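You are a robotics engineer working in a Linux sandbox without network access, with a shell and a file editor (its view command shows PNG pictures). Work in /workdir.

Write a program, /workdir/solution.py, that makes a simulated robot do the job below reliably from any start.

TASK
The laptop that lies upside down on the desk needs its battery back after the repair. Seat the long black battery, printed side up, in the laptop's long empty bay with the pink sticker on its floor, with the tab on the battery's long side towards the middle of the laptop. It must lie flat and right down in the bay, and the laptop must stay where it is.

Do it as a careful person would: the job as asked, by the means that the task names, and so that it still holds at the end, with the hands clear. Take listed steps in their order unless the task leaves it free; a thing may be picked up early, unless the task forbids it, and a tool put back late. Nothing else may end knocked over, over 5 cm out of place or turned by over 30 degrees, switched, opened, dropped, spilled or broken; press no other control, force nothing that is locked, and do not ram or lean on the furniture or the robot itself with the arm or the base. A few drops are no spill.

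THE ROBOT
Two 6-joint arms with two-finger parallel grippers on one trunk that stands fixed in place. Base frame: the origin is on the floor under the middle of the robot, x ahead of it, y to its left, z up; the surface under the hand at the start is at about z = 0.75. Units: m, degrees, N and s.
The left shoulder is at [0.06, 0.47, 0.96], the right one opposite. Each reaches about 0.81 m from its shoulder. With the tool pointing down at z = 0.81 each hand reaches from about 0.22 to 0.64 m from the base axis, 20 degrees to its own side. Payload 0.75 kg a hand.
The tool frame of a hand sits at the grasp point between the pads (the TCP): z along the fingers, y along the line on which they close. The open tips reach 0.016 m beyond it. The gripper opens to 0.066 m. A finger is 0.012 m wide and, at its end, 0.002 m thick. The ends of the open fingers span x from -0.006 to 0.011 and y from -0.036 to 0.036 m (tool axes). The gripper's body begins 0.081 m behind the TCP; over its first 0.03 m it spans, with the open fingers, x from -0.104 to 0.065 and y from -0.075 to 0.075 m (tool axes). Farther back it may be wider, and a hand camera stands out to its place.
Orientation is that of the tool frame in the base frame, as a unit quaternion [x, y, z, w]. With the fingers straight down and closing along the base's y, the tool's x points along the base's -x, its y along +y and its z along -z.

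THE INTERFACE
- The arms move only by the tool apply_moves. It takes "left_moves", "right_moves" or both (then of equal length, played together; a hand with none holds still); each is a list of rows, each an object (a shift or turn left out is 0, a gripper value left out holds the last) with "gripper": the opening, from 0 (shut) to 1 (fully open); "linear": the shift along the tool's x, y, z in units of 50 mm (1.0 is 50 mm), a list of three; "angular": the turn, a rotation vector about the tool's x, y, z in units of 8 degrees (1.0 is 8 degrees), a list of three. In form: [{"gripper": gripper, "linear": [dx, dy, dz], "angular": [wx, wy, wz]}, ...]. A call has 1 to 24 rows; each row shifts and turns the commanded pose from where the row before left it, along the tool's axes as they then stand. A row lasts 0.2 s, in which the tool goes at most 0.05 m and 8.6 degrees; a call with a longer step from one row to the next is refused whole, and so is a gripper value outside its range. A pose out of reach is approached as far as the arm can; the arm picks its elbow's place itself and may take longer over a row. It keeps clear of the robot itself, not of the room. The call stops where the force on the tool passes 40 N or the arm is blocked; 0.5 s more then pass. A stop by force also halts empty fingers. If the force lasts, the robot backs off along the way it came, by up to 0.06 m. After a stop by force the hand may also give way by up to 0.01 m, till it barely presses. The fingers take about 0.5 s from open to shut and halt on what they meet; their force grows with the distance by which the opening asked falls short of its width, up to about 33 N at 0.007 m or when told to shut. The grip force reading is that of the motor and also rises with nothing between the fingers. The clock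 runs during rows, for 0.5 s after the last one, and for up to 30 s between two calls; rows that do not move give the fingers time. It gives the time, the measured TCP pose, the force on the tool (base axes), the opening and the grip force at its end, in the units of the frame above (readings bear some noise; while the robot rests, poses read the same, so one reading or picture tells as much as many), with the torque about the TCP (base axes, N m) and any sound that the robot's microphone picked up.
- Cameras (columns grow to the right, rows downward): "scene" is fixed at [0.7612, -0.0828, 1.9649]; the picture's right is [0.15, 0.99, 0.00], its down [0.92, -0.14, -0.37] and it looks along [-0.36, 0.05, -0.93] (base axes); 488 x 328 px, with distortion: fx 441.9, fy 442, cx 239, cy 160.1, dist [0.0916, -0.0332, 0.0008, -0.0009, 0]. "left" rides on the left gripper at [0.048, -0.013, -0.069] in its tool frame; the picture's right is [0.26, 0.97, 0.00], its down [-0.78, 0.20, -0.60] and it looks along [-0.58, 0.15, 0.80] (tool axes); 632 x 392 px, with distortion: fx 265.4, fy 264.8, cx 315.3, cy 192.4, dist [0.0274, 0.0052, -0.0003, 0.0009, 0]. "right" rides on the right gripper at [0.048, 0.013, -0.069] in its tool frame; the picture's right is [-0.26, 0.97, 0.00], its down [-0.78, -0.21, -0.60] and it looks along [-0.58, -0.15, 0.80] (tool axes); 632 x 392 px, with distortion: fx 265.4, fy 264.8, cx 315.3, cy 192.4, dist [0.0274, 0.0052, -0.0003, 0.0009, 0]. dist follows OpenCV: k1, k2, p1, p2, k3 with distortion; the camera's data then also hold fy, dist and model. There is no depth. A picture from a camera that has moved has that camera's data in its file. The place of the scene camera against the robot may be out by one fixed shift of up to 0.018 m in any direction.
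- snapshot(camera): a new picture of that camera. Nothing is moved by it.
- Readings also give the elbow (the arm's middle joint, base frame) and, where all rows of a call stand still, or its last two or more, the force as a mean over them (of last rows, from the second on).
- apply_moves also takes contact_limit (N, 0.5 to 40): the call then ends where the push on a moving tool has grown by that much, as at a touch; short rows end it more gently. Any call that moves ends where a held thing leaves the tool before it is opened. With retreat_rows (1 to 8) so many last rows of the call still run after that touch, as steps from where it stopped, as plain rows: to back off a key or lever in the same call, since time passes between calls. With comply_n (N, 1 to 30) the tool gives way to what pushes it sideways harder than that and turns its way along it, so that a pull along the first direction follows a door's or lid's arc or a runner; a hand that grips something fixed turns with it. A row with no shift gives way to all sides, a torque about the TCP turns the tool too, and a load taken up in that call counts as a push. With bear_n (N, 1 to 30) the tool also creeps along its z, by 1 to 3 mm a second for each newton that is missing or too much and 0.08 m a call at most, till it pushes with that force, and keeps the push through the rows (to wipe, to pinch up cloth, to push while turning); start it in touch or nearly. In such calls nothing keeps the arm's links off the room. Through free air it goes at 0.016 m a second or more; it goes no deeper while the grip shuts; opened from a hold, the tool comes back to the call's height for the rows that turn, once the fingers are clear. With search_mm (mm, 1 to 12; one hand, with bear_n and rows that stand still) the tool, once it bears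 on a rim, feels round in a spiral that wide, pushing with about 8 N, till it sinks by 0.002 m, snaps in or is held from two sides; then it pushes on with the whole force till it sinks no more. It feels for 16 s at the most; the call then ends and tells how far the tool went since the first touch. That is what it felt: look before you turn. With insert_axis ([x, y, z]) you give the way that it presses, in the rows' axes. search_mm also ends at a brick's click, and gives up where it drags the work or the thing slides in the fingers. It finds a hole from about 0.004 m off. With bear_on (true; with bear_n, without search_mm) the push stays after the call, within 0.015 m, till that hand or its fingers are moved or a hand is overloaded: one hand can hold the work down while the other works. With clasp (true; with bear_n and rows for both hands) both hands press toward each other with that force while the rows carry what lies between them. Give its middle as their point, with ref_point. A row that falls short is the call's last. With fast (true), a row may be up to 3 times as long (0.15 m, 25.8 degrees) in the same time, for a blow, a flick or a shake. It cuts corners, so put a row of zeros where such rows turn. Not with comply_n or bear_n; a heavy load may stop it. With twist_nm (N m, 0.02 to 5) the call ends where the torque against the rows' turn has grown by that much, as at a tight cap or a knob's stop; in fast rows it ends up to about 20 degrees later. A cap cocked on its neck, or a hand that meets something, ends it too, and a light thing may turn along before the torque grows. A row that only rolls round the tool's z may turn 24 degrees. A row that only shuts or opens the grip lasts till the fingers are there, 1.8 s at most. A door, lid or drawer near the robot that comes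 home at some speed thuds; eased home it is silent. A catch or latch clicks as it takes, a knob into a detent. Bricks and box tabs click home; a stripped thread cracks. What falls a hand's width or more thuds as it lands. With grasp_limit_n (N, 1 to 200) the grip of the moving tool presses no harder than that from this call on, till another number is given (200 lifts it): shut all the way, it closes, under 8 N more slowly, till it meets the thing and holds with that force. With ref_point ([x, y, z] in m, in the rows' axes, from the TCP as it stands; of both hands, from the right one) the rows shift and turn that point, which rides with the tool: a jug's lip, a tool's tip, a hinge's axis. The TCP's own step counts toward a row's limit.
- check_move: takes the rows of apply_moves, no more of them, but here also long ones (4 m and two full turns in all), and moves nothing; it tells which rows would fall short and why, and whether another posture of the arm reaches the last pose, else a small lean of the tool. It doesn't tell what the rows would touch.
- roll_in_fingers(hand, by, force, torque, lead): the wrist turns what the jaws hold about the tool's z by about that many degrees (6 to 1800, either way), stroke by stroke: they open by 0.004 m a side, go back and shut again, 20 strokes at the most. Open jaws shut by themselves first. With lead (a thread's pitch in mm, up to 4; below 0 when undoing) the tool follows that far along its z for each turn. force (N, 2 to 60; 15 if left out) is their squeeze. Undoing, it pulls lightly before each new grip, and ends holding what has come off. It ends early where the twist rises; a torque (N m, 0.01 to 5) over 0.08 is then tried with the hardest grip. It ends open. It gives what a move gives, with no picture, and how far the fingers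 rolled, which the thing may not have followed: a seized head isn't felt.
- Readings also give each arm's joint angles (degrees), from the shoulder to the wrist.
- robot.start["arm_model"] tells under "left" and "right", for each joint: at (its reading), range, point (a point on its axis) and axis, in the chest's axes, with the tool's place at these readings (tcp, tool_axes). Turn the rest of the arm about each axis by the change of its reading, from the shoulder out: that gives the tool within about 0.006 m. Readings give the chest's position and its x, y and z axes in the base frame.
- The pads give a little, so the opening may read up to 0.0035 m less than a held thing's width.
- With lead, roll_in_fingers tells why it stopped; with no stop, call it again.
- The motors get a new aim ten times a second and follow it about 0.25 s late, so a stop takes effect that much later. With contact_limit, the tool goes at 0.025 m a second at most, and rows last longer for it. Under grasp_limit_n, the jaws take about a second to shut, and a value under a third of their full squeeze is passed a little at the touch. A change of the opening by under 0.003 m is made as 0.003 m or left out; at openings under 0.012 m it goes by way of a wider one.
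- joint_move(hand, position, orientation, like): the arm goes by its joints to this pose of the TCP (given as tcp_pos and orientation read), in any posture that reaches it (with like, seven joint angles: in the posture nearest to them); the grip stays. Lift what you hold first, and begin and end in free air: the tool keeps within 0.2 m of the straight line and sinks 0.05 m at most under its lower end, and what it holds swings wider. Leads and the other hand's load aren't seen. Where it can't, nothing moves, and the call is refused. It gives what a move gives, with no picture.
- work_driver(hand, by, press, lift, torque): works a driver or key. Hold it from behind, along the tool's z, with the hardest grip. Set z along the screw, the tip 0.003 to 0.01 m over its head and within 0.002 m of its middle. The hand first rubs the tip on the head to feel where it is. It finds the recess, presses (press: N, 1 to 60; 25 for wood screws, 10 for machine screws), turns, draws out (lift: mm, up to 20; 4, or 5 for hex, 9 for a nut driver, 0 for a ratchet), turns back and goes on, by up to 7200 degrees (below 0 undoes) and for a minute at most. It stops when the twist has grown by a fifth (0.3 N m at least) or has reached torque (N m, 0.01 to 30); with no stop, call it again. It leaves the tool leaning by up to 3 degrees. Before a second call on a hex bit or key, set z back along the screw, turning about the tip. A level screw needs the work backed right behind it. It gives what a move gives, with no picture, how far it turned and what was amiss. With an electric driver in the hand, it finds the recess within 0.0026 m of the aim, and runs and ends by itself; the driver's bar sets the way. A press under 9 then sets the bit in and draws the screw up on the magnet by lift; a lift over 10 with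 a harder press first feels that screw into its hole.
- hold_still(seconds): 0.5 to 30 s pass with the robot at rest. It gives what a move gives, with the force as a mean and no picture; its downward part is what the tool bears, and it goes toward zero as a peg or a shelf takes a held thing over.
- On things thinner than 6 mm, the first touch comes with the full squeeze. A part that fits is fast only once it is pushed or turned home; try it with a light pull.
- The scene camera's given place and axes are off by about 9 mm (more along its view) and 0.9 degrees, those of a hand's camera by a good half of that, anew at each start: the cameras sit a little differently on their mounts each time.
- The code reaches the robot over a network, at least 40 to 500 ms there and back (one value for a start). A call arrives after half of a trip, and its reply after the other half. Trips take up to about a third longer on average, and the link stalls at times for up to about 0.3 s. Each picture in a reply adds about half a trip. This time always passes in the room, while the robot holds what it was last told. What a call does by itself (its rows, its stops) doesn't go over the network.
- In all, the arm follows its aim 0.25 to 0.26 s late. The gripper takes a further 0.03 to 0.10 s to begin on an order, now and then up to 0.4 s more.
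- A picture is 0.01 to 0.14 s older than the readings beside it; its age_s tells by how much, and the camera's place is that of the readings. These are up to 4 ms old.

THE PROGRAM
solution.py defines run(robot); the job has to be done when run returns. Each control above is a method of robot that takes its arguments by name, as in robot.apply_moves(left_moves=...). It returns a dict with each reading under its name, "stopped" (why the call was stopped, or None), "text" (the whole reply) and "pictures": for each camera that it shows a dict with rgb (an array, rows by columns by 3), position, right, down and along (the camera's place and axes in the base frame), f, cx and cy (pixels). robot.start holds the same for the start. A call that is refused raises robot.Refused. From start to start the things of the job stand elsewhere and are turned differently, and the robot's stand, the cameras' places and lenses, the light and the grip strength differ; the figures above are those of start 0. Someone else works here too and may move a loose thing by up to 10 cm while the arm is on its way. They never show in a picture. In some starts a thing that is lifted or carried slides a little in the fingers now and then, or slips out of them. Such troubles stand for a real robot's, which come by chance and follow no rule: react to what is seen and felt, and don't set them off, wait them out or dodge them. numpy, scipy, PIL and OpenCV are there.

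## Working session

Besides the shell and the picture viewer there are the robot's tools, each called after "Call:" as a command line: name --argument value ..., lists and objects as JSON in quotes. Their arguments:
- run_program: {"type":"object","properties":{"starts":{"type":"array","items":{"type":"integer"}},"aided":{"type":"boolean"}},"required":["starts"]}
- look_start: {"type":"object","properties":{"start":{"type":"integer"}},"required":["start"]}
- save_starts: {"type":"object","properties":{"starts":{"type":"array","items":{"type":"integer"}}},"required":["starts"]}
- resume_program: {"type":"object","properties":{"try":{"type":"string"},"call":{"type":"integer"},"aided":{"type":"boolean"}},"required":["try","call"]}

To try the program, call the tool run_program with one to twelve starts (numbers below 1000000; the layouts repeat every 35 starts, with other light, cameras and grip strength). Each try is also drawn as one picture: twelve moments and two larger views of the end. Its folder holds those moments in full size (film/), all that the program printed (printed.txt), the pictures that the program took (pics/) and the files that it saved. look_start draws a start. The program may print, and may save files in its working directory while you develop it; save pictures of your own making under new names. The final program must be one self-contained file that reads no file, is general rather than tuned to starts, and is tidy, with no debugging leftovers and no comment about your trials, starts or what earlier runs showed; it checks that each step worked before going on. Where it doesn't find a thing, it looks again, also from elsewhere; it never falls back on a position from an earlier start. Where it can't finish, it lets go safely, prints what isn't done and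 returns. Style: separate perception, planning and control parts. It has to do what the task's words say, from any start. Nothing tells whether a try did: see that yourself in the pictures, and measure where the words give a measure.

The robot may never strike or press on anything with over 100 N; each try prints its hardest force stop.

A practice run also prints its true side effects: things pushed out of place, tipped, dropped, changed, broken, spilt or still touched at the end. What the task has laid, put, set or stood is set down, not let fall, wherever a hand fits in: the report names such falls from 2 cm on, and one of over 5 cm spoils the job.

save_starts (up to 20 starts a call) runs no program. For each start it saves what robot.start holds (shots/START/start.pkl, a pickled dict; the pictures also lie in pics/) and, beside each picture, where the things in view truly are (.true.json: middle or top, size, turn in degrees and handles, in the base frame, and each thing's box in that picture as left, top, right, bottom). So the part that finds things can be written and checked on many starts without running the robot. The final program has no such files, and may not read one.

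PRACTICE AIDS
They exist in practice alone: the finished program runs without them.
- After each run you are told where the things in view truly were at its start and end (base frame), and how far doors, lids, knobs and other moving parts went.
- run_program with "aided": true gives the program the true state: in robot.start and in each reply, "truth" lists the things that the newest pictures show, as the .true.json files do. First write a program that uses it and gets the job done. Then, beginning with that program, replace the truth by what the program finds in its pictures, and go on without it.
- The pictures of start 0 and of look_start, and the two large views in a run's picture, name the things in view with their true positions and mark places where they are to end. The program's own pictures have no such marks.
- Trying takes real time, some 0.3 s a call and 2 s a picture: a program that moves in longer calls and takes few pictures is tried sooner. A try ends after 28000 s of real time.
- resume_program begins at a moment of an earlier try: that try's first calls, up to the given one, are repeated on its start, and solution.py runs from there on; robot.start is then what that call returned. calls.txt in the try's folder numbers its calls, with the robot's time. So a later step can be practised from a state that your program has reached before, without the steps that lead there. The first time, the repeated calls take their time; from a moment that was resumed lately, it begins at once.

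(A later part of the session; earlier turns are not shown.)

```bash
cd /workdir; cat src/00_head.py src/10_models.py src/20_perception.py
```

```text
"""Seat a laptop's battery in its bay with a two-armed robot.

The bolt of the battery lock juts into the bay, so the lock is slid open first.
The battery is lowered tipped, tab side first, nudged forward until its back
edge drops in, and pressed until it snaps home.  Then the lock is shut again.
If the hand that reaches the bay can't take the battery where it lies, the
other hand lays it beside the laptop.

The parts, in order: geometry, models of the things, perception, control,
planning, and the job itself.  Lengths are metres unless marked mm.  A pose is
a 4x4 matrix; "a_in_b" takes points from frame a to frame b.
"""
from contextlib import suppress
from dataclasses import dataclass
from itertools import product

import cv2
import numpy as np
from scipy.spatial.transform import Rotation

MM = 0.001


# =============================================================================
# Geometry
# =============================================================================

def pose(position=(0, 0, 0), rotation=np.eye(3)):
    matrix = np.eye(4)
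    matrix[:3, :3], matrix[:3, 3] = rotation, position
    return matrix


def turn(axis, degrees):
    return pose(rotation=Rotation.from_euler(axis, degrees, degrees=True).as_matrix())


def flat_pose(x, y, z, yaw):
    return pose((x, y, z)) @ turn("z", yaw)


def twist_pose(twist):
    """The pose for a shift and a rotation vector, given as six numbers."""
    return pose(twist[:3], Rotation.from_rotvec(twist[3:]).as_matrix())


def rotation_vector(rotation):
    return Rotation.from_matrix(rotation[:3, :3]).as_rotvec()


def inverse(matrix):
    return pose(-matrix[:3, :3].T @ matrix[:3, 3], matrix[:3, :3].T)


def transform(matrix, points):
    return np.asarray(points) @ matrix[:3, :3].T + matrix[:3, 3]


def yaw_of(matrix):
    """Heading in degrees, taken from the y axis (the long way of battery and bay)."""
    return np.degrees(np.arctan2(-matrix[0, 1], matrix[1, 1]))


def tilt_of(matrix):
    return np.degrees(np.arccos(np.clip(matrix[2, 2], -1, 1)))


def raised(matrix, height):
    return pose((0, 0, height)) @ matrix


def difference(target, start):
    """Shift and rotation vector from one pose to another, in their common frame."""
    return np.r_[target[:3, 3] - start[:3, 3], rotation_vector(target[:3, :3] @ start[:3, :3].T)]


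def displaced(start, change):
    """The converse of difference()."""
    return pose(start[:3, 3] + change[:3], twist_pose(change)[:3, :3] @ start[:3, :3])


def is_near(one, other, tolerance):
    """Whether two poses agree within `tolerance`, and within about 0.7 degrees for each mm of it."""
    gap = difference(one, other)
    return np.linalg.norm(gap[:3]) < tolerance and np.linalg.norm(gap[3:]) < 12 * tolerance


def turned_about(pivot, rotation):
    """The motion that turns things about a point by a rotation vector."""
    return pose(pivot) @ twist_pose(np.r_[0, 0, 0, rotation]) @ pose(-np.asarray(pivot))


def box_corners(xs, ys, zs):
    return np.array(list(product(xs, ys, zs)), float)


# =============================================================================
# Models of the things
# =============================================================================
# Battery frame: origin in the middle of the body's printed face, x towards the
# tab, y along the body, z up.  Bay frame: origin in the middle of the bay's
# rim, x towards the laptop's middle, y along the bay, z up.  The two frames
# are parallel when the battery is seated.

DESK_HEIGHT = 0.75
BATTERY_THICKNESS = 18 * MM
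BATTERY_X = (-22.5 * MM, 33.5 * MM)             # back edge to the tab's face
BATTERY_Y = (-104.5 * MM, 104.5 * MM)
BODY_X = (-22.5 * MM, 22.5 * MM)
TAB_Y, TAB_Z = (-56 * MM, 30 * MM), (-11.5 * MM, -4.5 * MM)
BAY_X, BAY_DEPTH = (-23.5 * MM, 23.5 * MM), 15 * MM
KNOB_X, KNOB_Y = (33 * MM, 47 * MM), (96.5 * MM, 104.5 * MM)    # the battery lock's knob, when shut
KNOB_HEIGHT = 1 * MM
LOCK_SHUT, LOCK_OPEN = 0.0, 6 * MM              # how far the knob is slid along x
LAPTOP_HEIGHT = 31 * MM
LAPTOP_X = (-33 * MM, 213 * MM)
LAPTOP_Y = (-130 * MM, 210 * MM)
SEATED = pose((0, 0, BATTERY_THICKNESS - BAY_DEPTH))

# Outline of one finger in the tool frame, y counted outwards from its pad: up
# the outer edge to the tip, across the tip, and down the inner edge.
FINGER_OUTLINE = np.array([(16.1, 15.5, -19.3), (8.5, 0.4, 16.8),
                           (-1.3, -0.1, 15.6), (-15.0, 3.7, -22.9)]) * MM
FINGERTIPS = np.array([3.6, 0, 16.2]) * MM      # midway between the two tips

# The battery's lettering, 0.8 mm a character, from dark " " to white "@".
LETTERING_SHADES = " .:-=+*#%@"
LETTERING_CORNER_MM = (12.8, 67.2)
LETTERING_PITCH_MM = 0.8
LETTERING = """
             ..     ..                                                     .      ..
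      =+-   :%=     =%:                                           .+-     =#:     *#.
     :%%#   :%=     =%:                                           :%=     ..      ..
     =%+%:  :%= .=*=+%: .=*+: -+.  =+..+*+:  +--++:  .+*=.        :%=     :+.     =+. .=**-  -+:+*-
    .#*.%+  :%= +%**%%: *%+*%:=%- .%*.#%=##..%#*+%* .##=#*        :%=     =%:    .*%..#%*#@= +@#*%%:
    :%- *#. :%=.##. *%::%+.:%+.%* -%-.-:.=%-.##. *#.=%- -%-       :%=     =%:  .  *%.=@= .##.+@- =@=
    +%*+#%: :%=.%*  =%:-%%%%%* *#.*#..+##%%-.#*  +%.+%###%=       :%=     =%:-%%*.*%.+%-  *%.+%: -@=
   .#%###%+ :%=.%*  +%::%+:::. -%-#+ -%+.=%-.#*  +%.=%-:::.       :%=     =%::++=.*%.+@-  #%.+%: -@=
   -%=   *%.:%= #%-:#%:.%#.:*- .##%: =%=:#%=.#*  +%.-%+.=*:       :%*----.=%:     *%.-%*:-%* +%: -@=
   +%:   =%-:%= -%%#*%- -#%%*.  +%#  .#%#=#%-#*  +#. =%%%+        :%%%%%%:=%:     *#. =%%%*: +%: -%=
          .  .   ... .   ...     .     .. .. .    .   ...          ......  .      ..   .:.   ..   .





   :=    =:      -=    .=    =        .=    =: .=+=  -++:              --  .=            -: .=+=.   =.  =.  =:+
  :=+.  ==-     -=+     +.  :+        +*   :*- =-.=-.+.:+    ..:..:.  .++  .=.:.        :*- =- =-   +: :#: .+:+::.
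    +.   :-      .+     -=  =:       --+  .=-- +. :=--  =.   +=-*-=+  ---: .*=-+       .==- =- =-   -= -== -=.*==*
    +.   --      .+     .+ .+       :=.+  =:-- +. .+--  =:   +. +. +. +..= .+. +.      =.-- :*+*.   :+ =:+.+:.+. +.
    +.   --      .+      =:--       +::*:-=:==.+. :=--  =:   +. +  +.:*++*..+. +.     -=.==.+: -=    +-= =-+..+. +.
    +.   --      .+      .++.      .==+*=-==*+:+: --:= .+.   +. +  +.=:..-=.+  +.     -==**:+. :=    =*- -+= .+  +.
  -+#+-.+**+.-- =+#+:     +=          .+.   -- :+++. +++-    +. +  +:+   .+:=  =.        -- -+=+:    :#: .#- .+  +.
  ..... ....    ....                   .        ..    ..     .  .  . .    .               .  .:.      .   .   .  .

  =++=.                .                 :-       =.           .
  =. -= -=-   --=..==::+.  :=-.--:. :.-=::==-     ===: -=: -=-.+-   --:.--   --: ---..==..---
  =.  +:- =.  +.:-=:.+:-   =.:.+.-: =:=.::= +.    =:.=--.+.:.=.=.  --.=:+.  --.=.+.--=::=-=.=
  =. .+-: -:  = :-=. =:-  .=  .= -: =.=+-:- =.    =..==+==.==+:=.  -: =:=   =. =:= :=+==--: =
  =:.=-:- =.  = :-=: +:-   = ::= :- +.. +:- =..   =..=-- ::= =:=.  -: =:=   --.=.+.--=...-- =
  -==:  -=-   - .:.==: =.  :=-.: .=--.==-.: : =.  :. : -=- ==----   -=:.:    ==:.+==.:==.:: :
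                                              .                                 .=
"""


class Layer:
    """A flat drawing in mm at one height of a thing.

    Each point has a shade (0 black, 1 white), tells whether that shade is
    known, and how far it covers the layers below.
    """
    PITCH = 0.25

    def __init__(self, z, xs, ys, shade, cover=1.0):
        self.z, self.origin = z * MM, np.array([xs[0], ys[0]]) * MM
        self.x = np.arange(xs[0], xs[1], self.PITCH, dtype=np.float32)[:, None]
        self.y = np.arange(ys[0], ys[1], self.PITCH, dtype=np.float32)[None, :]
        self.image = np.empty((self.x.size, self.y.size, 3), np.float32)
        self.image[:] = (shade, 1.0, cover)
        self._softened = {}

    def _paint(self, xs, ys, distance, shade=None, known=1.0, cover=1.0):
        rows = slice(*np.searchsorted(self.x[:, 0], (xs[0] - 1, xs[1] + 1)))
        columns = slice(*np.searchsorted(self.y[0], (ys[0] - 1, ys[1] + 1)))
        share = np.clip(0.5 - distance(self.x[rows], self.y[:, columns]) / self.PITCH, 0, 1)
        for channel, value in enumerate((shade, known, cover)):
            if value is not None:
                window = self.image[rows, columns, channel]
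                window += share * (value - window)

    def box(self, xs, ys, shade=None, **kind):
        self._paint(xs, ys, lambda x, y: np.maximum(np.maximum(xs[0] - x, x - xs[1]),
                                                    np.maximum(ys[0] - y, y - ys[1])), shade, **kind)

    def spot(self, x, y, half_x, half_y, shade):
        self.box((x - half_x, x + half_x), (y - half_y, y + half_y), shade)

    def disc(self, cx, cy, radius, shade):
        self._paint((cx - radius, cx + radius), (cy - radius, cy + radius),
                    lambda x, y: np.hypot(x - cx, y - cy) - radius, shade)

    def taper(self, xs, first_ys, last_ys, shade):
        def distance(x, y):
            low, high = (np.interp(x, xs, ends) for ends in zip(first_ys, last_ys))
            return np.maximum(np.maximum(xs[0] - x, x - xs[1]), np.maximum(low - y, y - high))
        self._paint(xs, (min(first_ys + last_ys), max(first_ys + last_ys)), distance, shade)

    def sample(self, points, blur):
        """Shade, known and cover at these points (m), blurred by about `blur` (m)."""
        level = max(0, round(2 * np.log2(blur / MM / self.PITCH)))
        if level not in self._softened:
            self._softened[level] = cv2.GaussianBlur(self.image, (0, 0), 2 ** (level / 2))
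        index = ((points[..., :2] - self.origin) / (self.PITCH * MM)).astype(np.float32)
        return cv2.remap(self._softened[level], index[..., 1], index[..., 0], cv2.INTER_LINEAR)


def draw_battery():
    top = Layer(0, (-20, 20), (-102, 102), 0.24)
    top.box((-16, 16), (-70, 70), 0.2)
    lines = LETTERING.strip("\n").split("\n")
    width = max(map(len, lines))
    white = np.array([[LETTERING_SHADES.index(c) for c in line.ljust(width)] for line in lines], np.float32)
    rows, columns = np.broadcast_arrays((LETTERING_CORNER_MM[0] - top.x) / LETTERING_PITCH_MM - 0.5,
                                        (LETTERING_CORNER_MM[1] - top.y) / LETTERING_PITCH_MM - 0.5)
    top.image[..., 0] += 0.08 * cv2.remap(white, columns.copy(), rows.copy(), cv2.INTER_CUBIC)
    return [top]


def draw_laptop():
    """The underside's landmarks, from the lowest layer up."""
    shell, dark, white = 0.32, 0.08, 0.92

    floor = Layer(-15, (-60, 70), (-150, 150), dark)
    floor.box((-23.5, 23.5), (-106, 106), 0.16)
    floor.box((-15, -4.3), (-66.6, -23.2), 0.6)                 # pink sticker
    floor.box((-13.6, -8.7), (-64, -27), 0.45)
    floor.disc(5.6, -92.3, 6.3, 0.65)                           # inspection dot

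    frame = Layer(-1.6, (36, 134), (-22, 64), 0.27)             # around the memory module
    frame.box((43, 126), (-1, 52), 0.16)
    for xs, ys in (((39.5, 44.5), (-15, 4)), ((39.5, 44.5), (6, 44)), ((52, 90), (-9, -3)),
                   ((46, 120), (-2.5, 3.5)), ((52, 117), (51.5, 57)), ((125.5, 128), (4, 46))):
        frame.box(xs, ys, white)
    for y in (0, 10, 25, 40):
        frame.disc(42, y, 1.1, 0.27)
    for y in (-7.5, 17.5, 32.5):
        frame.spot(42, y, 0.65, 2, 0.27)
    for y, first, count in ((-6, 56, 5), (0.5, 50, 9), (54.25, 56, 8)):
        for k in range(0, count, 2):
            frame.disc(first + 7.5 * k, y, 1.1, 0.2)
        for k in range(1, count, 2):
            frame.spot(first + 7.5 * k, y, 2, 0.7, 0.2)
    for x in (46, 122):
        frame.disc(x, 54.5, 2.4, 0.75)
        frame.disc(x, 54.5, 1.0, 0.27)
    for x in (62, 76):
        frame.spot(x, -12.8, 2.9, 2.3, dark)
    frame.box((47.5, 123), (5, 49), 0.3, known=0)               # module under loose wires: rough only
    frame.box((52, 119), (6.5, 21), 0.72, known=0)
    frame.box((57, 99), (28, 44), 0.8, known=0)
    frame.box((45, 55), (-2, 6), known=0)

    top = Layer(0, (-80, 134), (-170, 204), shell)
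    top.box((-80, -28.5), (-170, 204), known=0)                 # the desk beyond the laptop's edges
    top.box((-80, 134), (-170, -124), known=0)
    top.box((-23.5, 23.5), (-106, 106), cover=0)                # bay
    top.box((23, 34.5), (-58, 32), 0.14)                        # notch for the tab
    top.box((24, 39), (0, 22), known=0)
    top.box((39, 129), (-17, 57.5), cover=0)
    top.taper((78, 110), (-22, -18), (-25.5, -17.5), 0.75)      # stickers
    top.box((74, 106), (59, 63.7), 0.7)
    top.box((105, 122), (-88, -38), 0.8)
    top.box((108.8, 112), (-85.5, -61), 0.6)
    top.box((115.3, 118.3), (-85.5, -59), 0.55)
    for x, y in ((79.3, -71.5), (79.3, -63), (79.3, -45.2), (87, -80), (94.5, -80), (94.5, -71.5)):
        top.disc(x, y, 3.4, 0.5)                                # round symbols
        top.disc(x, y, 2.8, shell + 0.03)
    for x, y in ((79.3, -80), (79.3, -54.5), (87, -71.5)):
        top.spot(x, y, 3.3, 3.4, 0.5)                           # square symbols
        top.spot(x, y, 2.7, 2.8, shell + 0.03)
    for x, y in ((50, 72), (119, 67), (43, 128.3)):
        top.disc(x, y, 2.8, dark)                               # screw holes
    for offset in 3.9 * np.arange(-6, 7):                       # fan grille
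        outer, inner = np.sqrt(26 ** 2 - offset ** 2), np.sqrt(max(11 ** 2 - offset ** 2, 2.2 ** 2))
        for side in (-1, 1):
            top.spot(14.8 + offset, 164.5 + side * (outer + inner) / 2, 0.95, (outer - inner) / 2, dark)
    top.box((82, 112), (73, 103), known=0)                      # small print, raised vent
    top.box((52, 135), (130, 205), known=0)
    return [floor, frame, top]


@dataclass
class Model:
    layers: list
    height: float       # of its origin when it lies on the desk
    window: tuple       # x and y range of the part that tells it from other things
    least_marks: int    # matched patches that it takes to believe a fit


BATTERY = Model(draw_battery(), DESK_HEIGHT + BATTERY_THICKNESS, ((-0.018, 0.018), (-0.09, 0.09)), 5)
LAPTOP = Model(draw_laptop(), DESK_HEIGHT + LAPTOP_HEIGHT, ((0.026, 0.132), (-0.1, 0.09)), 10)


# =============================================================================
# Perception
# =============================================================================

class View:
    """One picture with its lens and the camera's pose as the robot reports it."""
    _ray_tables = {}

    def __init__(self, picture):
        self.rgb = np.asarray(picture["rgb"], np.uint8)
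        self.grey = cv2.GaussianBlur(self.rgb.astype(np.float32).mean(2) / 255, (0, 0), 0.6)
        self.focal = float(picture["f"])
        self.lens = np.array([[self.focal, 0, picture["cx"]],
                              [0, picture.get("fy", self.focal), picture["cy"]], [0, 0, 1.0]])
        self.distortion = np.array(picture.get("dist", np.zeros(5)), float)
< truncated lines 319-364 >
...tline, outline * (1, -1, 1)


def hide_fingers(view, tool_in_camera, opening, margin):
    for outer, tip, other_tip, inner in finger_outlines(opening):
        wedge = np.array([tip, other_tip, tip + 2.2 * (outer - tip), other_tip + 2.4 * (inner - other_tip)])
        view.clear[view.region(transform(tool_in_camera, wedge), margin)] = 0


def edge_directions(view):
    """A structure tensor for each pixel that saturates, so faint edges count as well."""
    logarithm = cv2.GaussianBlur(np.log(view.rgb.astype(np.float32) + 12), (0, 0), 1.0)
    gx, gy = (cv2.Sobel(logarithm, cv2.CV_32F, *order) / 8 for order in ((1, 0), (0, 1)))
    tensor = np.dstack([(gx * gx).sum(2), (gx * gy).sum(2), (gy * gy).sum(2)])
    return tensor / (tensor[..., :1] + tensor[..., 2:] + 0.04 ** 2)


def locate_fingers(views, nominal, opening):
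    """The tool's true pose in the hand camera, from the fingers' outlines in these views."""
    view, points, ahead = views[0], [], []
    for outline in finger_outlines(opening):
        for start, end, count in zip(outline, outline[1:], (14, 5, 14)):
            shares = (np.arange(count)[:, None] + 0.7) / (count + 0.4)
            points.append(start + shares * (end - start))
            ahead.append(start + (shares + 0.01) * (end - start))
    points, ahead = transform(nominal, np.vstack(points)), transform(nominal, np.vstack(ahead))
    along = view.project(ahead) - view.project(points)
    tx, ty = (along / np.linalg.norm(along, axis=1, keepdims=True)).T
    across = 1.5 * np.column_stack([ty * ty, -2 * tx * ty, tx * tx]) - (0.5, 0, 0.5)
    edges = np.mean([edge_directions(each) for each in views], axis=0)
    shift = np.zeros(3)
    for blur, reach, step in ((2.5, 18 * MM, 1.2 * MM), (1.0, 1.8 * MM, 0.3 * MM)):
        steps = np.arange(-reach, reach + step / 2, step)
        shifts = shift + box_corners(steps, steps, steps)
        found = view.sample(cv2.GaussianBlur(edges, (0, 0), blur), points + shifts[:, None])
        shift = shifts[(found * across).sum((1, 2)).argmax()]
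    return pose(shift) @ nominal


# ----- Rough search on the desk's plane --------------------------------------

def plane_grid(xs, ys, z, pitch):
    x, y = np.meshgrid(np.arange(*xs, pitch), np.arange(*ys, pitch), indexing="ij")
    return np.dstack([x, y, np.full_like(x, z)])


def composite(model, hits, blur):
    """Shade, known share and visible point, from where the lines of sight hit each layer."""
    look, seen = np.zeros((*hits[0].shape[:2], 2), np.float32), hits[0].copy()
    for layer, points in zip(model.layers, hits):
        drawn = layer.sample(points, blur)
        look += drawn[..., 2:] * (drawn[..., :2] - look)
        covered = drawn[..., 2] > 0.5
        seen[covered] = points[covered]
    return look[..., 0], look[..., 1], seen


def search_plane(view, model, centre, radius, pitch, count, lift=0):
    """The likeliest flat poses of a thing around `centre` (x, y), `lift` above the desk.

    Returns (score, pose) pairs, best first.
    """
    height = model.height + lift
    grid = plane_grid(*model.window, 0, pitch)
    template = composite(model, [grid] * len(model.layers), 0.6 * pitch)[0].copy()
    half = radius + np.linalg.norm(grid[..., :2], axis=2).max()
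    plane = plane_grid((centre[0] - half, centre[0] + half), (centre[1] - half, centre[1] + half), height, pitch)
    points = transform(inverse(view.pose), plane)
    footprint = np.linalg.norm(view.pose[:3, 3] - (*centre, height)) / view.focal
    soft = cv2.GaussianBlur(view.grey, (0, 0), max(0.3, 0.5 * pitch / footprint))
    clear = view.sample(view.clear, points) > 0
    top_view = view.sample(soft, points)
    fill = cv2.blur(top_view * clear, (31, 31)) / (cv2.blur(clear.astype(np.float32), (31, 31)) + 1e-3)
    top_view = np.where(clear, top_view, fill).astype(np.float32)

    peaks = []
    for yaw in range(0, 360, 4):
        rotation = turn("z", yaw)[:2, :2]
        xs, ys = (np.array(span) + (-radius, radius) for span in model.window)
        corner = (rotation @ (xs[0], ys[0]) + half) / pitch
        size = (int(np.ptp(ys) / pitch), int(np.ptp(xs) / pitch))
        turned = cv2.warpAffine(top_view, np.column_stack([rotation[::-1, ::-1], corner[::-1]]), size,
                                flags=cv2.INTER_LINEAR | cv2.WARP_INVERSE_MAP)
        scores = contrast_match(turned, template)
        for _ in range(count):
            _, score, _, (column, row) = cv2.minMaxLoc(scores)
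            x, y = centre + rotation @ (np.array([row, column]) * pitch - radius)
            peaks.append((score, flat_pose(x, y, height, yaw)))
            cv2.circle(scores, (column, row), int(0.04 / pitch), -1, -1)

    best = []
    for score, found in sorted(peaks, key=lambda peak: -peak[0]):
        gaps = [difference(found, other) for _, other in best]
        if all(np.linalg.norm(gap[:2]) > 0.04 or abs(gap[5]) > 1 for gap in gaps):
            best.append((score, found))
            if len(best) == count:
                break
    return best


def contrast_match(image, template):
    """Normalised correlation that also wants the picture to have a fair part of the template's contrast."""
    rows, columns = template.shape
    product = cv2.matchTemplate(image, template - template.mean(), cv2.TM_CCORR) / template.size
    mean, square = (cv2.blur(each, (columns, rows), anchor=(0, 0))[:product.shape[0], :product.shape[1]]
                    for each in (image, image * image))
    return product / (template.std() * np.sqrt(np.maximum(square - mean * mean, 0) + 0.1 * template.var()))


# ----- Exact pose: draw the model, match it patch by patch, solve -------------

LEANS = ((0, 0), (-20, 0), (20, 0), (0, 12), (0, -12), (-38, 0), (38, 0),       # roll and pitch, in degrees
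         (-15, 15), (-15, -15), (15, 15), (15, -15))


def render(view, model, in_camera):
    camera = inverse(in_camera).astype(np.float32)
    rays = view.rays() @ camera[:3, :3].T
    descent = np.minimum(rays[..., 2:], -0.05)
    hits = [camera[:3, 3] + rays * ((layer.z - camera[2, 3]) / descent) for layer in model.layers]
    shade, known, seen = composite(model, hits, 0.45 * np.linalg.norm(camera[:3, 3]) / view.focal)
    steep = rays[..., 2] < -0.3 * np.linalg.norm(rays, axis=2)
    return cv2.GaussianBlur(shade, (0, 0), 0.6), (known > 0.9) & steep & (view.clear > 0), seen


def match_patches(view, model, in_camera, reach):
    """Model points, the pixels where they are found, the weights of those, and how many were tried."""
    shade, usable, seen = render(view, model, in_camera)
    gy, gx = np.gradient(shade)
    inner = cv2.erode(usable.astype(np.uint8), np.ones((3, 3)))
    slope = np.dstack([gx, gy]) * inner[..., None]
    energy = (slope ** 2).sum(2)
    size = 21 if reach < 8 else 31
    stride = 14 if reach < 8 else 16
    grey = cv2.copyMakeBorder(view.grey, *[reach] * 4, cv2.BORDER_REPLICATE)
    points, pixels, weights, tried = [], [], [], 0
    for row in range(0, shade.shape[0] - size, stride):
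        for column in range(0, shade.shape[1] - size, stride):
            patch = np.s_[row:row + size, column:column + size]
            if energy[patch].sum() < 0.05 or usable[patch].mean() < 0.5:
                continue
            tried += 1
            scores = cv2.matchTemplate(grey[row:row + size + 2 * reach, column:column + size + 2 * reach],
                                       shade[patch], cv2.TM_CCOEFF_NORMED, mask=usable[patch].astype(np.uint8))
            score, shift = peak_of(np.nan_to_num(scores, nan=0, posinf=0, neginf=0))
            if score < 0.65:
                continue
            gradients = slope[patch].reshape(-1, 2)
            strengths, directions = np.linalg.eigh(gradients.T @ gradients)
            firmness = np.sqrt(np.maximum(strengths / strengths[1] - 0.08, 0) * min(1, strengths[1] / 0.3))
            point = (seen[patch] * energy[patch][..., None]).sum((0, 1)) / energy[patch].sum()
            points.append(point)
            pixels.append(view.project(transform(in_camera, point)) + shift)
            weights.append(score ** 2 * firmness[:, None] * directions.T)
    return np.array(points), np.array(pixels), np.array(weights), tried


def peak_of(scores):
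    """Height of the best score and its offset from the middle, to a fraction of a pixel."""
    reach = len(scores) // 2
    offsets = np.indices(scores.shape) - reach
    nearest = scores - 0.02 * (offsets ** 2).sum(0) / reach ** 2
    row, column = np.unravel_index(nearest.argmax(), scores.shape)
    if not (0 < row < 2 * reach and 0 < column < 2 * reach):
        return 0.0, np.zeros(2)
    s = scores[row - 1:row + 2, column - 1:column + 2]
    mixed = (s[0, 0] + s[2, 2] - s[0, 2] - s[2, 0]) / 4
    curvature = -np.array([[s[1, 0] - 2 * s[1, 1] + s[1, 2], mixed], [mixed, s[0, 1] - 2 * s[1, 1] + s[2, 1]]])
    rise = np.array([s[1, 2] - s[1, 0], s[2, 1] - s[0, 1]]) / 2
    fraction = np.linalg.pinv(curvature, 0.05) @ rise
    return s[1, 1], np.array([column, row]) - reach + np.clip(fraction, -1, 1)


def solve_pose(view, start, prior, points, pixels, weights, reach):
    """The pose that best explains the matches, ignoring stray ones, and each match's miss in pixels."""
    def misses(in_camera):
        return np.einsum("nij,nj->ni", weights, view.project(transform(in_camera, points)) - pixels)

    prior_weight = np.diag(1 / np.array([0.03, 0.03, 0.02, 0.08, 0.08, 0.2]) ** 2)
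    in_camera = start
    for scale in np.geomspace(reach, max(0.25, reach / 10), 10):
        miss = misses(in_camera)
        jacobian = np.dstack([misses(in_camera @ twist_pose(1e-6 * axis)) - miss for axis in np.eye(6)]) / 1e-6
        trust = 1 / (1 + (miss ** 2).sum(1) / scale ** 2) ** 2 / scale ** 2
        drift = difference(inverse(prior) @ in_camera, np.eye(4))
        normal = np.einsum("n,nij,nik->jk", trust, jacobian, jacobian) + prior_weight
        pull = np.einsum("n,nij,ni->j", trust, jacobian, miss) + prior_weight @ drift
        in_camera = in_camera @ twist_pose(-np.linalg.solve(normal, pull))
    return in_camera, np.linalg.norm(misses(in_camera), axis=1)


def fit_model(view, model, guess, reaches=(16, 10, 4, 3)):
    """Refine a guess of the thing's pose in the camera; None if the picture doesn't bear it out."""
    in_camera = guess
    for reach in reaches:
        points, pixels, weights, tried = match_patches(view, model, in_camera, reach)
        if len(points) < model.least_marks:
            return None
        in_camera, miss = solve_pose(view, in_camera, guess, points, pixels, weights, reach)
    return in_camera if (miss < 0.5).sum() >= max(model.least_marks, 0.58 * tried) else None


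def first_fit(view, model, guesses, **options):
    fits = (fit_model(view, model, guess, **options) for guess in guesses)
    return next((fit for fit in fits if fit is not None), None)


def recentre(view, model, in_camera, radius=0.02):
    """The pose, slid in its plane to where the drawing as a whole matches; patches alone confuse rows of holes."""
    wider = plane_grid(*(np.add(span, (-radius, radius)) for span in model.window), 0, MM)
    drawing = composite(model, [wider] * len(model.layers), 0.7 * MM)[0].copy()
    points = transform(in_camera, plane_grid(*model.window, 0, MM))
    clear = view.sample(view.clear, points)
    soft = cv2.GaussianBlur(view.grey, (0, 0), 0.7 * MM * view.focal / np.linalg.norm(in_camera[:3, 3]))
    scores = np.nan_to_num(cv2.matchTemplate(drawing, view.sample(soft, points), cv2.TM_CCOEFF_NORMED, mask=clear))
    row, column = np.unravel_index(scores.argmax(), scores.shape)
    return in_camera @ pose((radius - row * MM, radius - column * MM, 0))


def find_bay(view, guess):
    """The bay's pose in the camera, if it is at or near `guess` (base frame); else None."""
    def guesses():
        yield recentre(view, LAPTOP, to_camera @ guess)
        yield to_camera @ guess
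        yield from (to_camera @ rough for score, rough in search_plane(view, LAPTOP, guess[:2, 3], 0.14, 2 * MM, 2)
                    if score > 0.5)

    to_camera = inverse(view.pose)
    return first_fit(view, LAPTOP, guesses())


def find_loose(view, guess):
    """The battery's pose in the camera, if it is at or near `guess`, flat or leaning on something; else None."""
    def guesses():
        yield guess
        found = [each for lift in (0, LAPTOP_HEIGHT / 2, LAPTOP_HEIGHT)
                 for each in search_plane(view, BATTERY, guess[:2, 3], 0.14, 1.5 * MM, 2, lift)]
        roughs = [rough for score, rough in sorted(found, key=lambda each: -each[0]) if score > 0.45][:4]
        for roll, pitch in LEANS:
            yield from (rough @ turn("x", pitch) @ turn("y", roll) for rough in roughs)

    return first_fit(view, BATTERY, (inverse(view.pose) @ each for each in guesses()))


def find_held(view, guess):
    """The battery's pose in the camera, between the fingers, where it may have slid or pivoted since `guess`."""
    fit = fit_model(view, BATTERY, guess, (10, 4, 3))
    if fit is None:
        pivoted = (guess @ turn("x", pivot) for pivot in (0, 10, -10, 20, -20))
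        fit = first_fit(view, BATTERY, pivoted, reaches=(24, 16, 10, 4, 3))
    return fit


def find_knob(view, bay):
    """How far the lock's knob is slid open; None if it isn't seen.  It is faint, but redder than the shell."""
    pitch, rim, slack = 0.25 * MM, 4 * MM, 3 * MM
    area = plane_grid(np.add(KNOB_X, (-rim - slack, LOCK_OPEN + rim + slack)), np.add(KNOB_Y, (-rim, rim)),
                      KNOB_HEIGHT, pitch)
    points = transform(inverse(view.pose) @ bay, area)
    redness = np.log(view.rgb.astype(np.float32) + 4) @ np.float32((1, -0.8, -0.2))
    strip = cv2.GaussianBlur(view.sample(redness, points), (0, 0), 0.5 * MM / pitch)
    knob = np.ones([round(np.ptp(span) / pitch) for span in (KNOB_X, KNOB_Y)], np.float32)
    scores = cv2.matchTemplate(strip, np.pad(knob, round(rim / pitch))[:, :strip.shape[1]], cv2.TM_CCOEFF_NORMED)
    if scores.max() < 0.4 or view.sample(view.clear, points).mean() < 0.9:
        return None
    return scores[:, 0].argmax() * pitch - slack


def hide_battery(view, in_camera, margin=3):
    for xs, ys, zs in ((BODY_X, BATTERY_Y, (-BATTERY_THICKNESS, 0)), (BATTERY_X, TAB_Y, TAB_Z)):
        view.clear[view.region(transform(in_camera, box_corners(xs, np.linspace(*ys, 12), zs)), margin)] = 0


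def is_bare(view, spot):
    """Whether the desk shows no edge, its own or another thing's, where a battery at `spot` would lie."""
    pitch = 2 * MM
    area = plane_grid(np.add(BATTERY_X, (-0.015, 0.015)), np.add(BATTERY_Y, (-0.01, 0.01)), -BATTERY_THICKNESS, pitch)
    points = transform(inverse(view.pose) @ spot, area)
    seen = cv2.erode(view.sample(view.clear, points), np.ones((3, 3))) > 0
    colour = view.sample(cv2.GaussianBlur(np.log(view.rgb.astype(np.float32) + 20), (0, 0), 1.5), points)
    steps = np.linalg.norm(np.gradient(colour, axis=(0, 1)), axis=0).max(2)
    return (steps[seen] > 0.12).sum() < 12
```

```bash
cd /workdir; sed -n 1,70p src/20_perception.py; cat src/30_control.py
```

```text
# =============================================================================
# Perception
# =============================================================================

class View:
    """One picture with its lens and the camera's pose as the robot reports it."""
    _ray_tables = {}

    def __init__(self, picture):
        self.rgb = np.asarray(picture["rgb"], np.uint8)
        self.grey = cv2.GaussianBlur(self.rgb.astype(np.float32).mean(2) / 255, (0, 0), 0.6)
        self.focal = float(picture["f"])
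        self.lens = np.array([[self.focal, 0, picture["cx"]],
                              [0, picture.get("fy", self.focal), picture["cy"]], [0, 0, 1.0]])
        self.distortion = np.array(picture.get("dist", np.zeros(5)), float)
        axes = np.column_stack([picture["right"], picture["down"], picture["along"]])
        self.pose = pose(picture["position"], Rotation.from_matrix(axes).as_matrix())
        self.clear = np.ones(self.grey.shape, np.uint8)         # 0 where something is known to be in the way

    def project(self, points):
        """Pixels of points given in the camera's frame."""
        depth = np.maximum(points[..., 2], 1e-4)
        x, y = points[..., 0] / depth, points[..., 1] / depth
        k1, k2, p1, p2, k3 = self.distortion
        r2 = np.minimum(x * x + y * y, 2.5)
        radial = 1 + r2 * (k1 + r2 * (k2 + r2 * k3))
        u = x * radial + 2 * p1 * x * y + p2 * (r2 + 2 * x * x)
        v = y * radial + 2 * p2 * x * y + p1 * (r2 + 2 * y * y)
        return np.stack([u, v], -1) * self.lens.diagonal()[:2] + self.lens[:2, 2]

    def rays(self):
        """The direction of each pixel in the camera's frame, with unit depth."""
        key = (self.grey.shape, self.lens.tobytes(), self.distortion.tobytes())
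        if key not in self._ray_tables:
            pixels = np.indices(self.grey.shape)[::-1].reshape(2, -1).T.astype(float)
            flat = cv2.undistortPoints(pixels[:, None], self.lens, self.distortion)[:, 0]
            table = np.column_stack([flat, np.ones(len(flat))]).astype(np.float32)
            self._ray_tables[key] = table.reshape(*self.grey.shape, 3)
        return self._ray_tables[key]

    def sample(self, image, points):
        """Values of `image` at points given in the camera's frame; 0 outside the picture."""
        pixels = np.clip(self.project(points), -1e4, 1e4).astype(np.float32)
        return cv2.remap(image, pixels[..., 0], pixels[..., 1], cv2.INTER_LINEAR)

    def region(self, points, margin):
        """Mask of the convex outline of points given in the camera's frame, grown by `margin` pixels."""
        pixels = np.clip(self.project(points[points[:, 2] > 0.005]), -5e3, 5e3).astype(np.int32)
        mask = np.zeros_like(self.clear)
        if len(pixels) > 2:
            outline = cv2.convexHull(pixels)
            cv2.fillConvexPoly(mask, outline, 1)
            cv2.polylines(mask, [outline], True, 1, 2 * margin + 1)
        return mask > 0


# ----- The hand in its own camera --------------------------------------------

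def finger_outlines(opening):
    outline = FINGER_OUTLINE + (0, opening / 2, 0)
    return outline, outline * (1, -1, 1)


def hide_fingers(view, tool_in_camera, opening, margin):
    for outer, tip, other_tip, inner in finger_outlines(opening):
        wedge = np.array([tip, other_tip, tip + 2.2 * (outer - tip), other_tip + 2.4 * (inner - other_tip)])
        view.clear[view.region(transform(tool_in_camera, wedge), margin)] = 0


def edge_directions(view):
# =============================================================================
# Control
# =============================================================================

class Setback(Exception):
    """A step did not work; the job looks at how things lie and tries again."""


class Kinematics:
    """An arm's six moving joints, from the model that the robot gives."""
    MOVING = [0, 1, 3, 4, 5, 6]
    SHOULDER, ELBOW, ROLL = 1, 2, 5

    def __init__(self, model, chest):
        self.rest = np.radians(model["at"])[self.MOVING]
        self.limits = np.radians(model["range"])[self.MOVING] + np.radians([5, -5])
        self.limits[self.ELBOW, 0] = np.radians(32)             # stay short of full stretch
        self.points = transform(chest, model["point"])[self.MOVING]
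        axes = np.array(model["axis"])[self.MOVING] @ chest[:3, :3].T
        self.axes = axes / np.linalg.norm(axes, axis=1, keepdims=True)
        self.rest_tool = chest @ pose(model["tcp"], Rotation.from_matrix(np.transpose(model["tool_axes"])).as_matrix())
        self.shoulder = self.points[self.SHOULDER]

    def forward(self, joints):
        """The tool's pose and its Jacobian."""
        chain, axes, points = np.eye(4), [], []
        rotations = Rotation.from_rotvec(self.axes * (joints - self.rest)[:, None]).as_matrix()
        for axis, point, rotation in zip(self.axes, self.points, rotations):
            axes.append(chain[:3, :3] @ axis)
            points.append(transform(chain, point))
            chain = chain @ pose(point - rotation @ point, rotation)
        tool = chain @ self.rest_tool
        return tool, np.hstack([np.cross(axes, tool[:3, 3] - points), axes]).T

    def follow(self, target, joints):
        """The joints nearest to `joints` that bring the tool to `target`, and whether they do."""
        joints = joints.copy()
        for _ in range(30):
            tool, jacobian = self.forward(joints)
            error = difference(target, tool)
            if np.abs(error).max() < 1e-6:
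                return joints, True
            step = np.linalg.solve(jacobian.T @ jacobian + 1e-5 * np.eye(6), jacobian.T @ error)
            joints += step * min(1.0, 0.4 / np.abs(step).max())
        return joints, False

    def solve(self, target):
        """Joints within the limits for a pose, in the posture that the arm started in; else None."""
        seed = self.rest.copy()
        headings = [np.arctan2(*(each[:2, 3] - self.shoulder[:2])[::-1]) for each in (target, self.rest_tool)]
        seed[0] += self.axes[0, 2] * (headings[0] - headings[1])
        tool, jacobian = self.forward(seed)
        seed[self.ROLL] += difference(target, tool)[3:] @ jacobian[3:, self.ROLL]
        joints, reached = self.follow(target, seed)
        joints = (joints + np.pi) % (2 * np.pi) - np.pi
        return joints if reached and np.all((joints > self.limits[:, 0]) & (joints < self.limits[:, 1])) else None


class Lag:
    """How far each joint comes to rest from its aim, learned as the arm moves.

    The shoulder has so much friction that it needs one figure for each direction
    (1 lowers the arm).  The figures are bounded, so a blocked hand never pushes hard.
    """
    STILL = np.radians(0.04)
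    BOUND = np.radians(1.5)
    SHOULDER_BOUNDS = {1: np.radians((-1.2, 0.6)), -1: np.radians((0.6, 3.2))}
    LOAD_SAG = np.radians(0.5)

    def __init__(self):
        self.joints = np.zeros(6)
        self.shoulder = {1: np.radians(-0.6), -1: np.radians(1.8)}
        self.loaded = False

    def direction(self, change):
        shoulder = change[Kinematics.SHOULDER]
        return int(np.sign(shoulder)) if abs(shoulder) > self.STILL else 0

    def expected(self, direction):
        lag = self.joints.copy()
        lag[Kinematics.SHOULDER] = self.shoulder.get(direction, np.mean(list(self.shoulder.values())))
        lag[Kinematics.SHOULDER] += self.LOAD_SAG * self.loaded
        return lag

    def learn(self, observed, direction):
        surprise = np.clip(0.6 * (observed - self.expected(direction)), -0.015, 0.015)
        self.joints = np.clip(self.joints + surprise, -self.BOUND, self.BOUND)
        if direction:
            self.shoulder[direction] = np.clip(self.shoulder[direction] + surprise[Kinematics.SHOULDER],
                                               *self.SHOULDER_BOUNDS[direction])


class Hand:
    """One arm with its gripper and camera.

    The motors misread the tool's tilt and height.  Poses that this class takes
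    and gives are corrected for that, by what level() last learned from a picture.
    """
    OPEN_WIDTH = 0.066
    MAX_ROWS, ROW_SHIFT, ROW_TURN = 24, 0.05, np.radians(8)

    def __init__(self, robot, side):
        self.robot, self.side, self.reading = robot, side, robot.start
        chest = pose(robot.start["chest position"], np.transpose(robot.start["chest axes"]))
        self.arm = Kinematics(robot.start["arm_model"][side], chest)
        self.lag = Lag()
        self.misreading = np.zeros(6)
        self.held = None            # the battery's pose in the tool, while it is held
        self.heard = ""             # the sounds during its moves, since this was last cleared
        self._take(robot.start)
        self.aim, self.goal_joints = self.read, self._joints()
        self.first_view = View(robot.start["pictures"][side])
        self.nominal_mount = inverse(self.first_view.pose) @ self.read
        self.finger_views = []
        self._prepare(self.first_view, calibrate=True)

    # ----- State

    def _take(self, reading):
        self.reading = reading
        self.heard += str(reading.get("heard") or "")
        self.read = pose(reading[f"{self.side}_tcp_pos"],
                         Rotation.from_quat(reading[f"{self.side}_orientation"]).as_matrix())

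    @property
    def tool(self):
        return displaced(self.read, self.misreading)

    @property
    def opening(self):
        return self.reading[f"{self.side}_grip_width"]

    @property
    def is_open(self):
        return self.opening > self.OPEN_WIDTH - 2 * MM

    @property
    def force(self):
        return np.linalg.norm(self.reading[f"{self.side}_ft_force"])

    def _joints(self):
        return self.arm.follow(self.read, np.radians(self.reading[f"{self.side}_joint angles"])[self.arm.MOVING])[0]

    def joints_for(self, target):
        return self.arm.solve(displaced(target, -self.misreading))

    def reaches(self, *targets):
        return all(self.joints_for(target) is not None for target in targets)

    # ----- Camera

    def look(self, calibrate=False):
        """A new picture; with `calibrate`, the open fingers in it also refine the camera's mount."""
        view = View(self.robot.snapshot(camera=self.side)["pictures"][self.side])
        self.read = view.pose @ self.nominal_mount
        return self._prepare(view, calibrate)

    def _prepare(self, view, calibrate):
        if calibrate and self.is_open or not self.finger_views:
            self.finger_views = self.finger_views[-3:] + [view]
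            self.mount = locate_fingers(self.finger_views, self.nominal_mount, self.opening)
        view.pose = self.tool @ inverse(self.mount)
        hide_fingers(view, self.mount, self.opening, 5)
        return view

    def level(self, view, in_camera, model):
        """Learn the misreading from a thing that lies flat on the desk."""
        up = (view.pose @ in_camera)[:3, 2]
        righting = twist_pose(np.r_[0, 0, 0, np.cross(up, (0, 0, 1))])
        self.misreading[3:] = rotation_vector(righting @ twist_pose(self.misreading))
        self.misreading[2] += model.height - (self.tool @ inverse(self.mount) @ in_camera)[2, 3]
        view.pose = self.tool @ inverse(self.mount)

    # ----- Motion

    def move(self, target, pace=20 * MM, touching=False):
        """Go straight to a pose, by at most `pace` a row.

        The arm is soft, so a `touching` move to a pose inside a thing pushes on it, by about 1 N a mm.
        """
        aimed, direction = self._go(self._joints(), displaced(target, -self.misreading), pace)
        if not touching:
            self.lag.learn(self._joints() - aimed, direction)

    def push_on(self, shift, pace=2 * MM):
        """Shift the goal of a touching move, without letting up on the push."""
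        self._go(self.goal_joints, pose(shift) @ self.arm.forward(self.goal_joints)[0], pace)

    def _go(self, start_joints, goal, pace):
        """Follow a straight line, aiming off by the lag; returns the joints' last aim and the shoulder's direction."""
        goal_joints = self.arm.solve(goal)
        if goal_joints is None:
            raise Setback(f"the {self.side} arm can't reach the next pose")
        start = self.arm.forward(start_joints)[0][:3, 3]
        shift, swing = goal[:3, 3] - start, goal_joints - start_joints
        count = int(max(np.linalg.norm(shift) / pace, np.abs(swing).max() / np.radians(pace / MM / 4.5))) + 1
        aims, joints, direction = [], start_joints, 0
        self.goal_joints, self.lag.loaded = goal_joints, self.held is not None
        for share in np.arange(1, count + 1) / count:
            blend = start_joints + share * swing
            waypoint = pose(start + share * shift, self.arm.forward(blend)[0][:3, :3])
            previous, joints = joints, self.arm.follow(waypoint, blend)[0]
            direction = self.lag.direction((joints - previous) * count)
            aims.append(joints - self.lag.expected(direction))
        self._run(self._rows([self.arm.forward(aim)[0] for aim in aims]))
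        return aims[-1], direction

    def settle(self, target, tolerance, pace=20 * MM):
        """Go to a pose and correct until the readings agree with it."""
        for _ in range(3):
            self.move(target, pace)
            if is_near(self.tool, target, tolerance):
                break

    def set_grip(self, width):
        self.held = None
        self._run([{"gripper": width / self.OPEN_WIDTH}] * 2)

    def open(self):
        if not self.is_open:
            self.set_grip(self.OPEN_WIDTH)

    def _rows(self, aims):
        rows, start = [], self.aim
        for aim in aims:
            change = difference(aim, start)
            parts = int(max(np.linalg.norm(change.reshape(2, 3), axis=1) / (self.ROW_SHIFT, self.ROW_TURN))) + 1
            for _ in range(parts):
                linear, angular = change.reshape(2, 3) @ start[:3, :3] / parts
                rows.append({"linear": (linear / self.ROW_SHIFT).tolist(),
                             "angular": (angular / self.ROW_TURN).tolist()})
                start = displaced(start, change / parts)
        return rows

    def _run(self, rows):
        for first in range(0, len(rows), self.MAX_ROWS):
            batch = rows[first:first + self.MAX_ROWS]
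            try:
                self._take(self.robot.apply_moves(**{f"{self.side}_moves": batch}))
            except self.robot.Refused as refusal:
                raise Setback(f"a move was refused: {refusal}") from refusal
            for row in batch:
                self.aim = self.aim @ twist_pose(np.r_[np.multiply(row.get("linear", (0, 0, 0)), self.ROW_SHIFT),
                                                       np.multiply(row.get("angular", (0, 0, 0)), self.ROW_TURN)])
            cut_short = self.reading["stopped"] or "commanded pose is now the measured" in self.reading["text"]
            if cut_short:
                self.aim, self.lag = self.read, Lag()
            if self.held is not None and self.opening < np.ptp(BODY_X) - 5 * MM:
                self.held = None
                raise Setback("the battery slipped out of the fingers")
            if cut_short:
                raise Setback(f"a move was cut short: {self.reading['stopped'] or 'out of reach'}")
```

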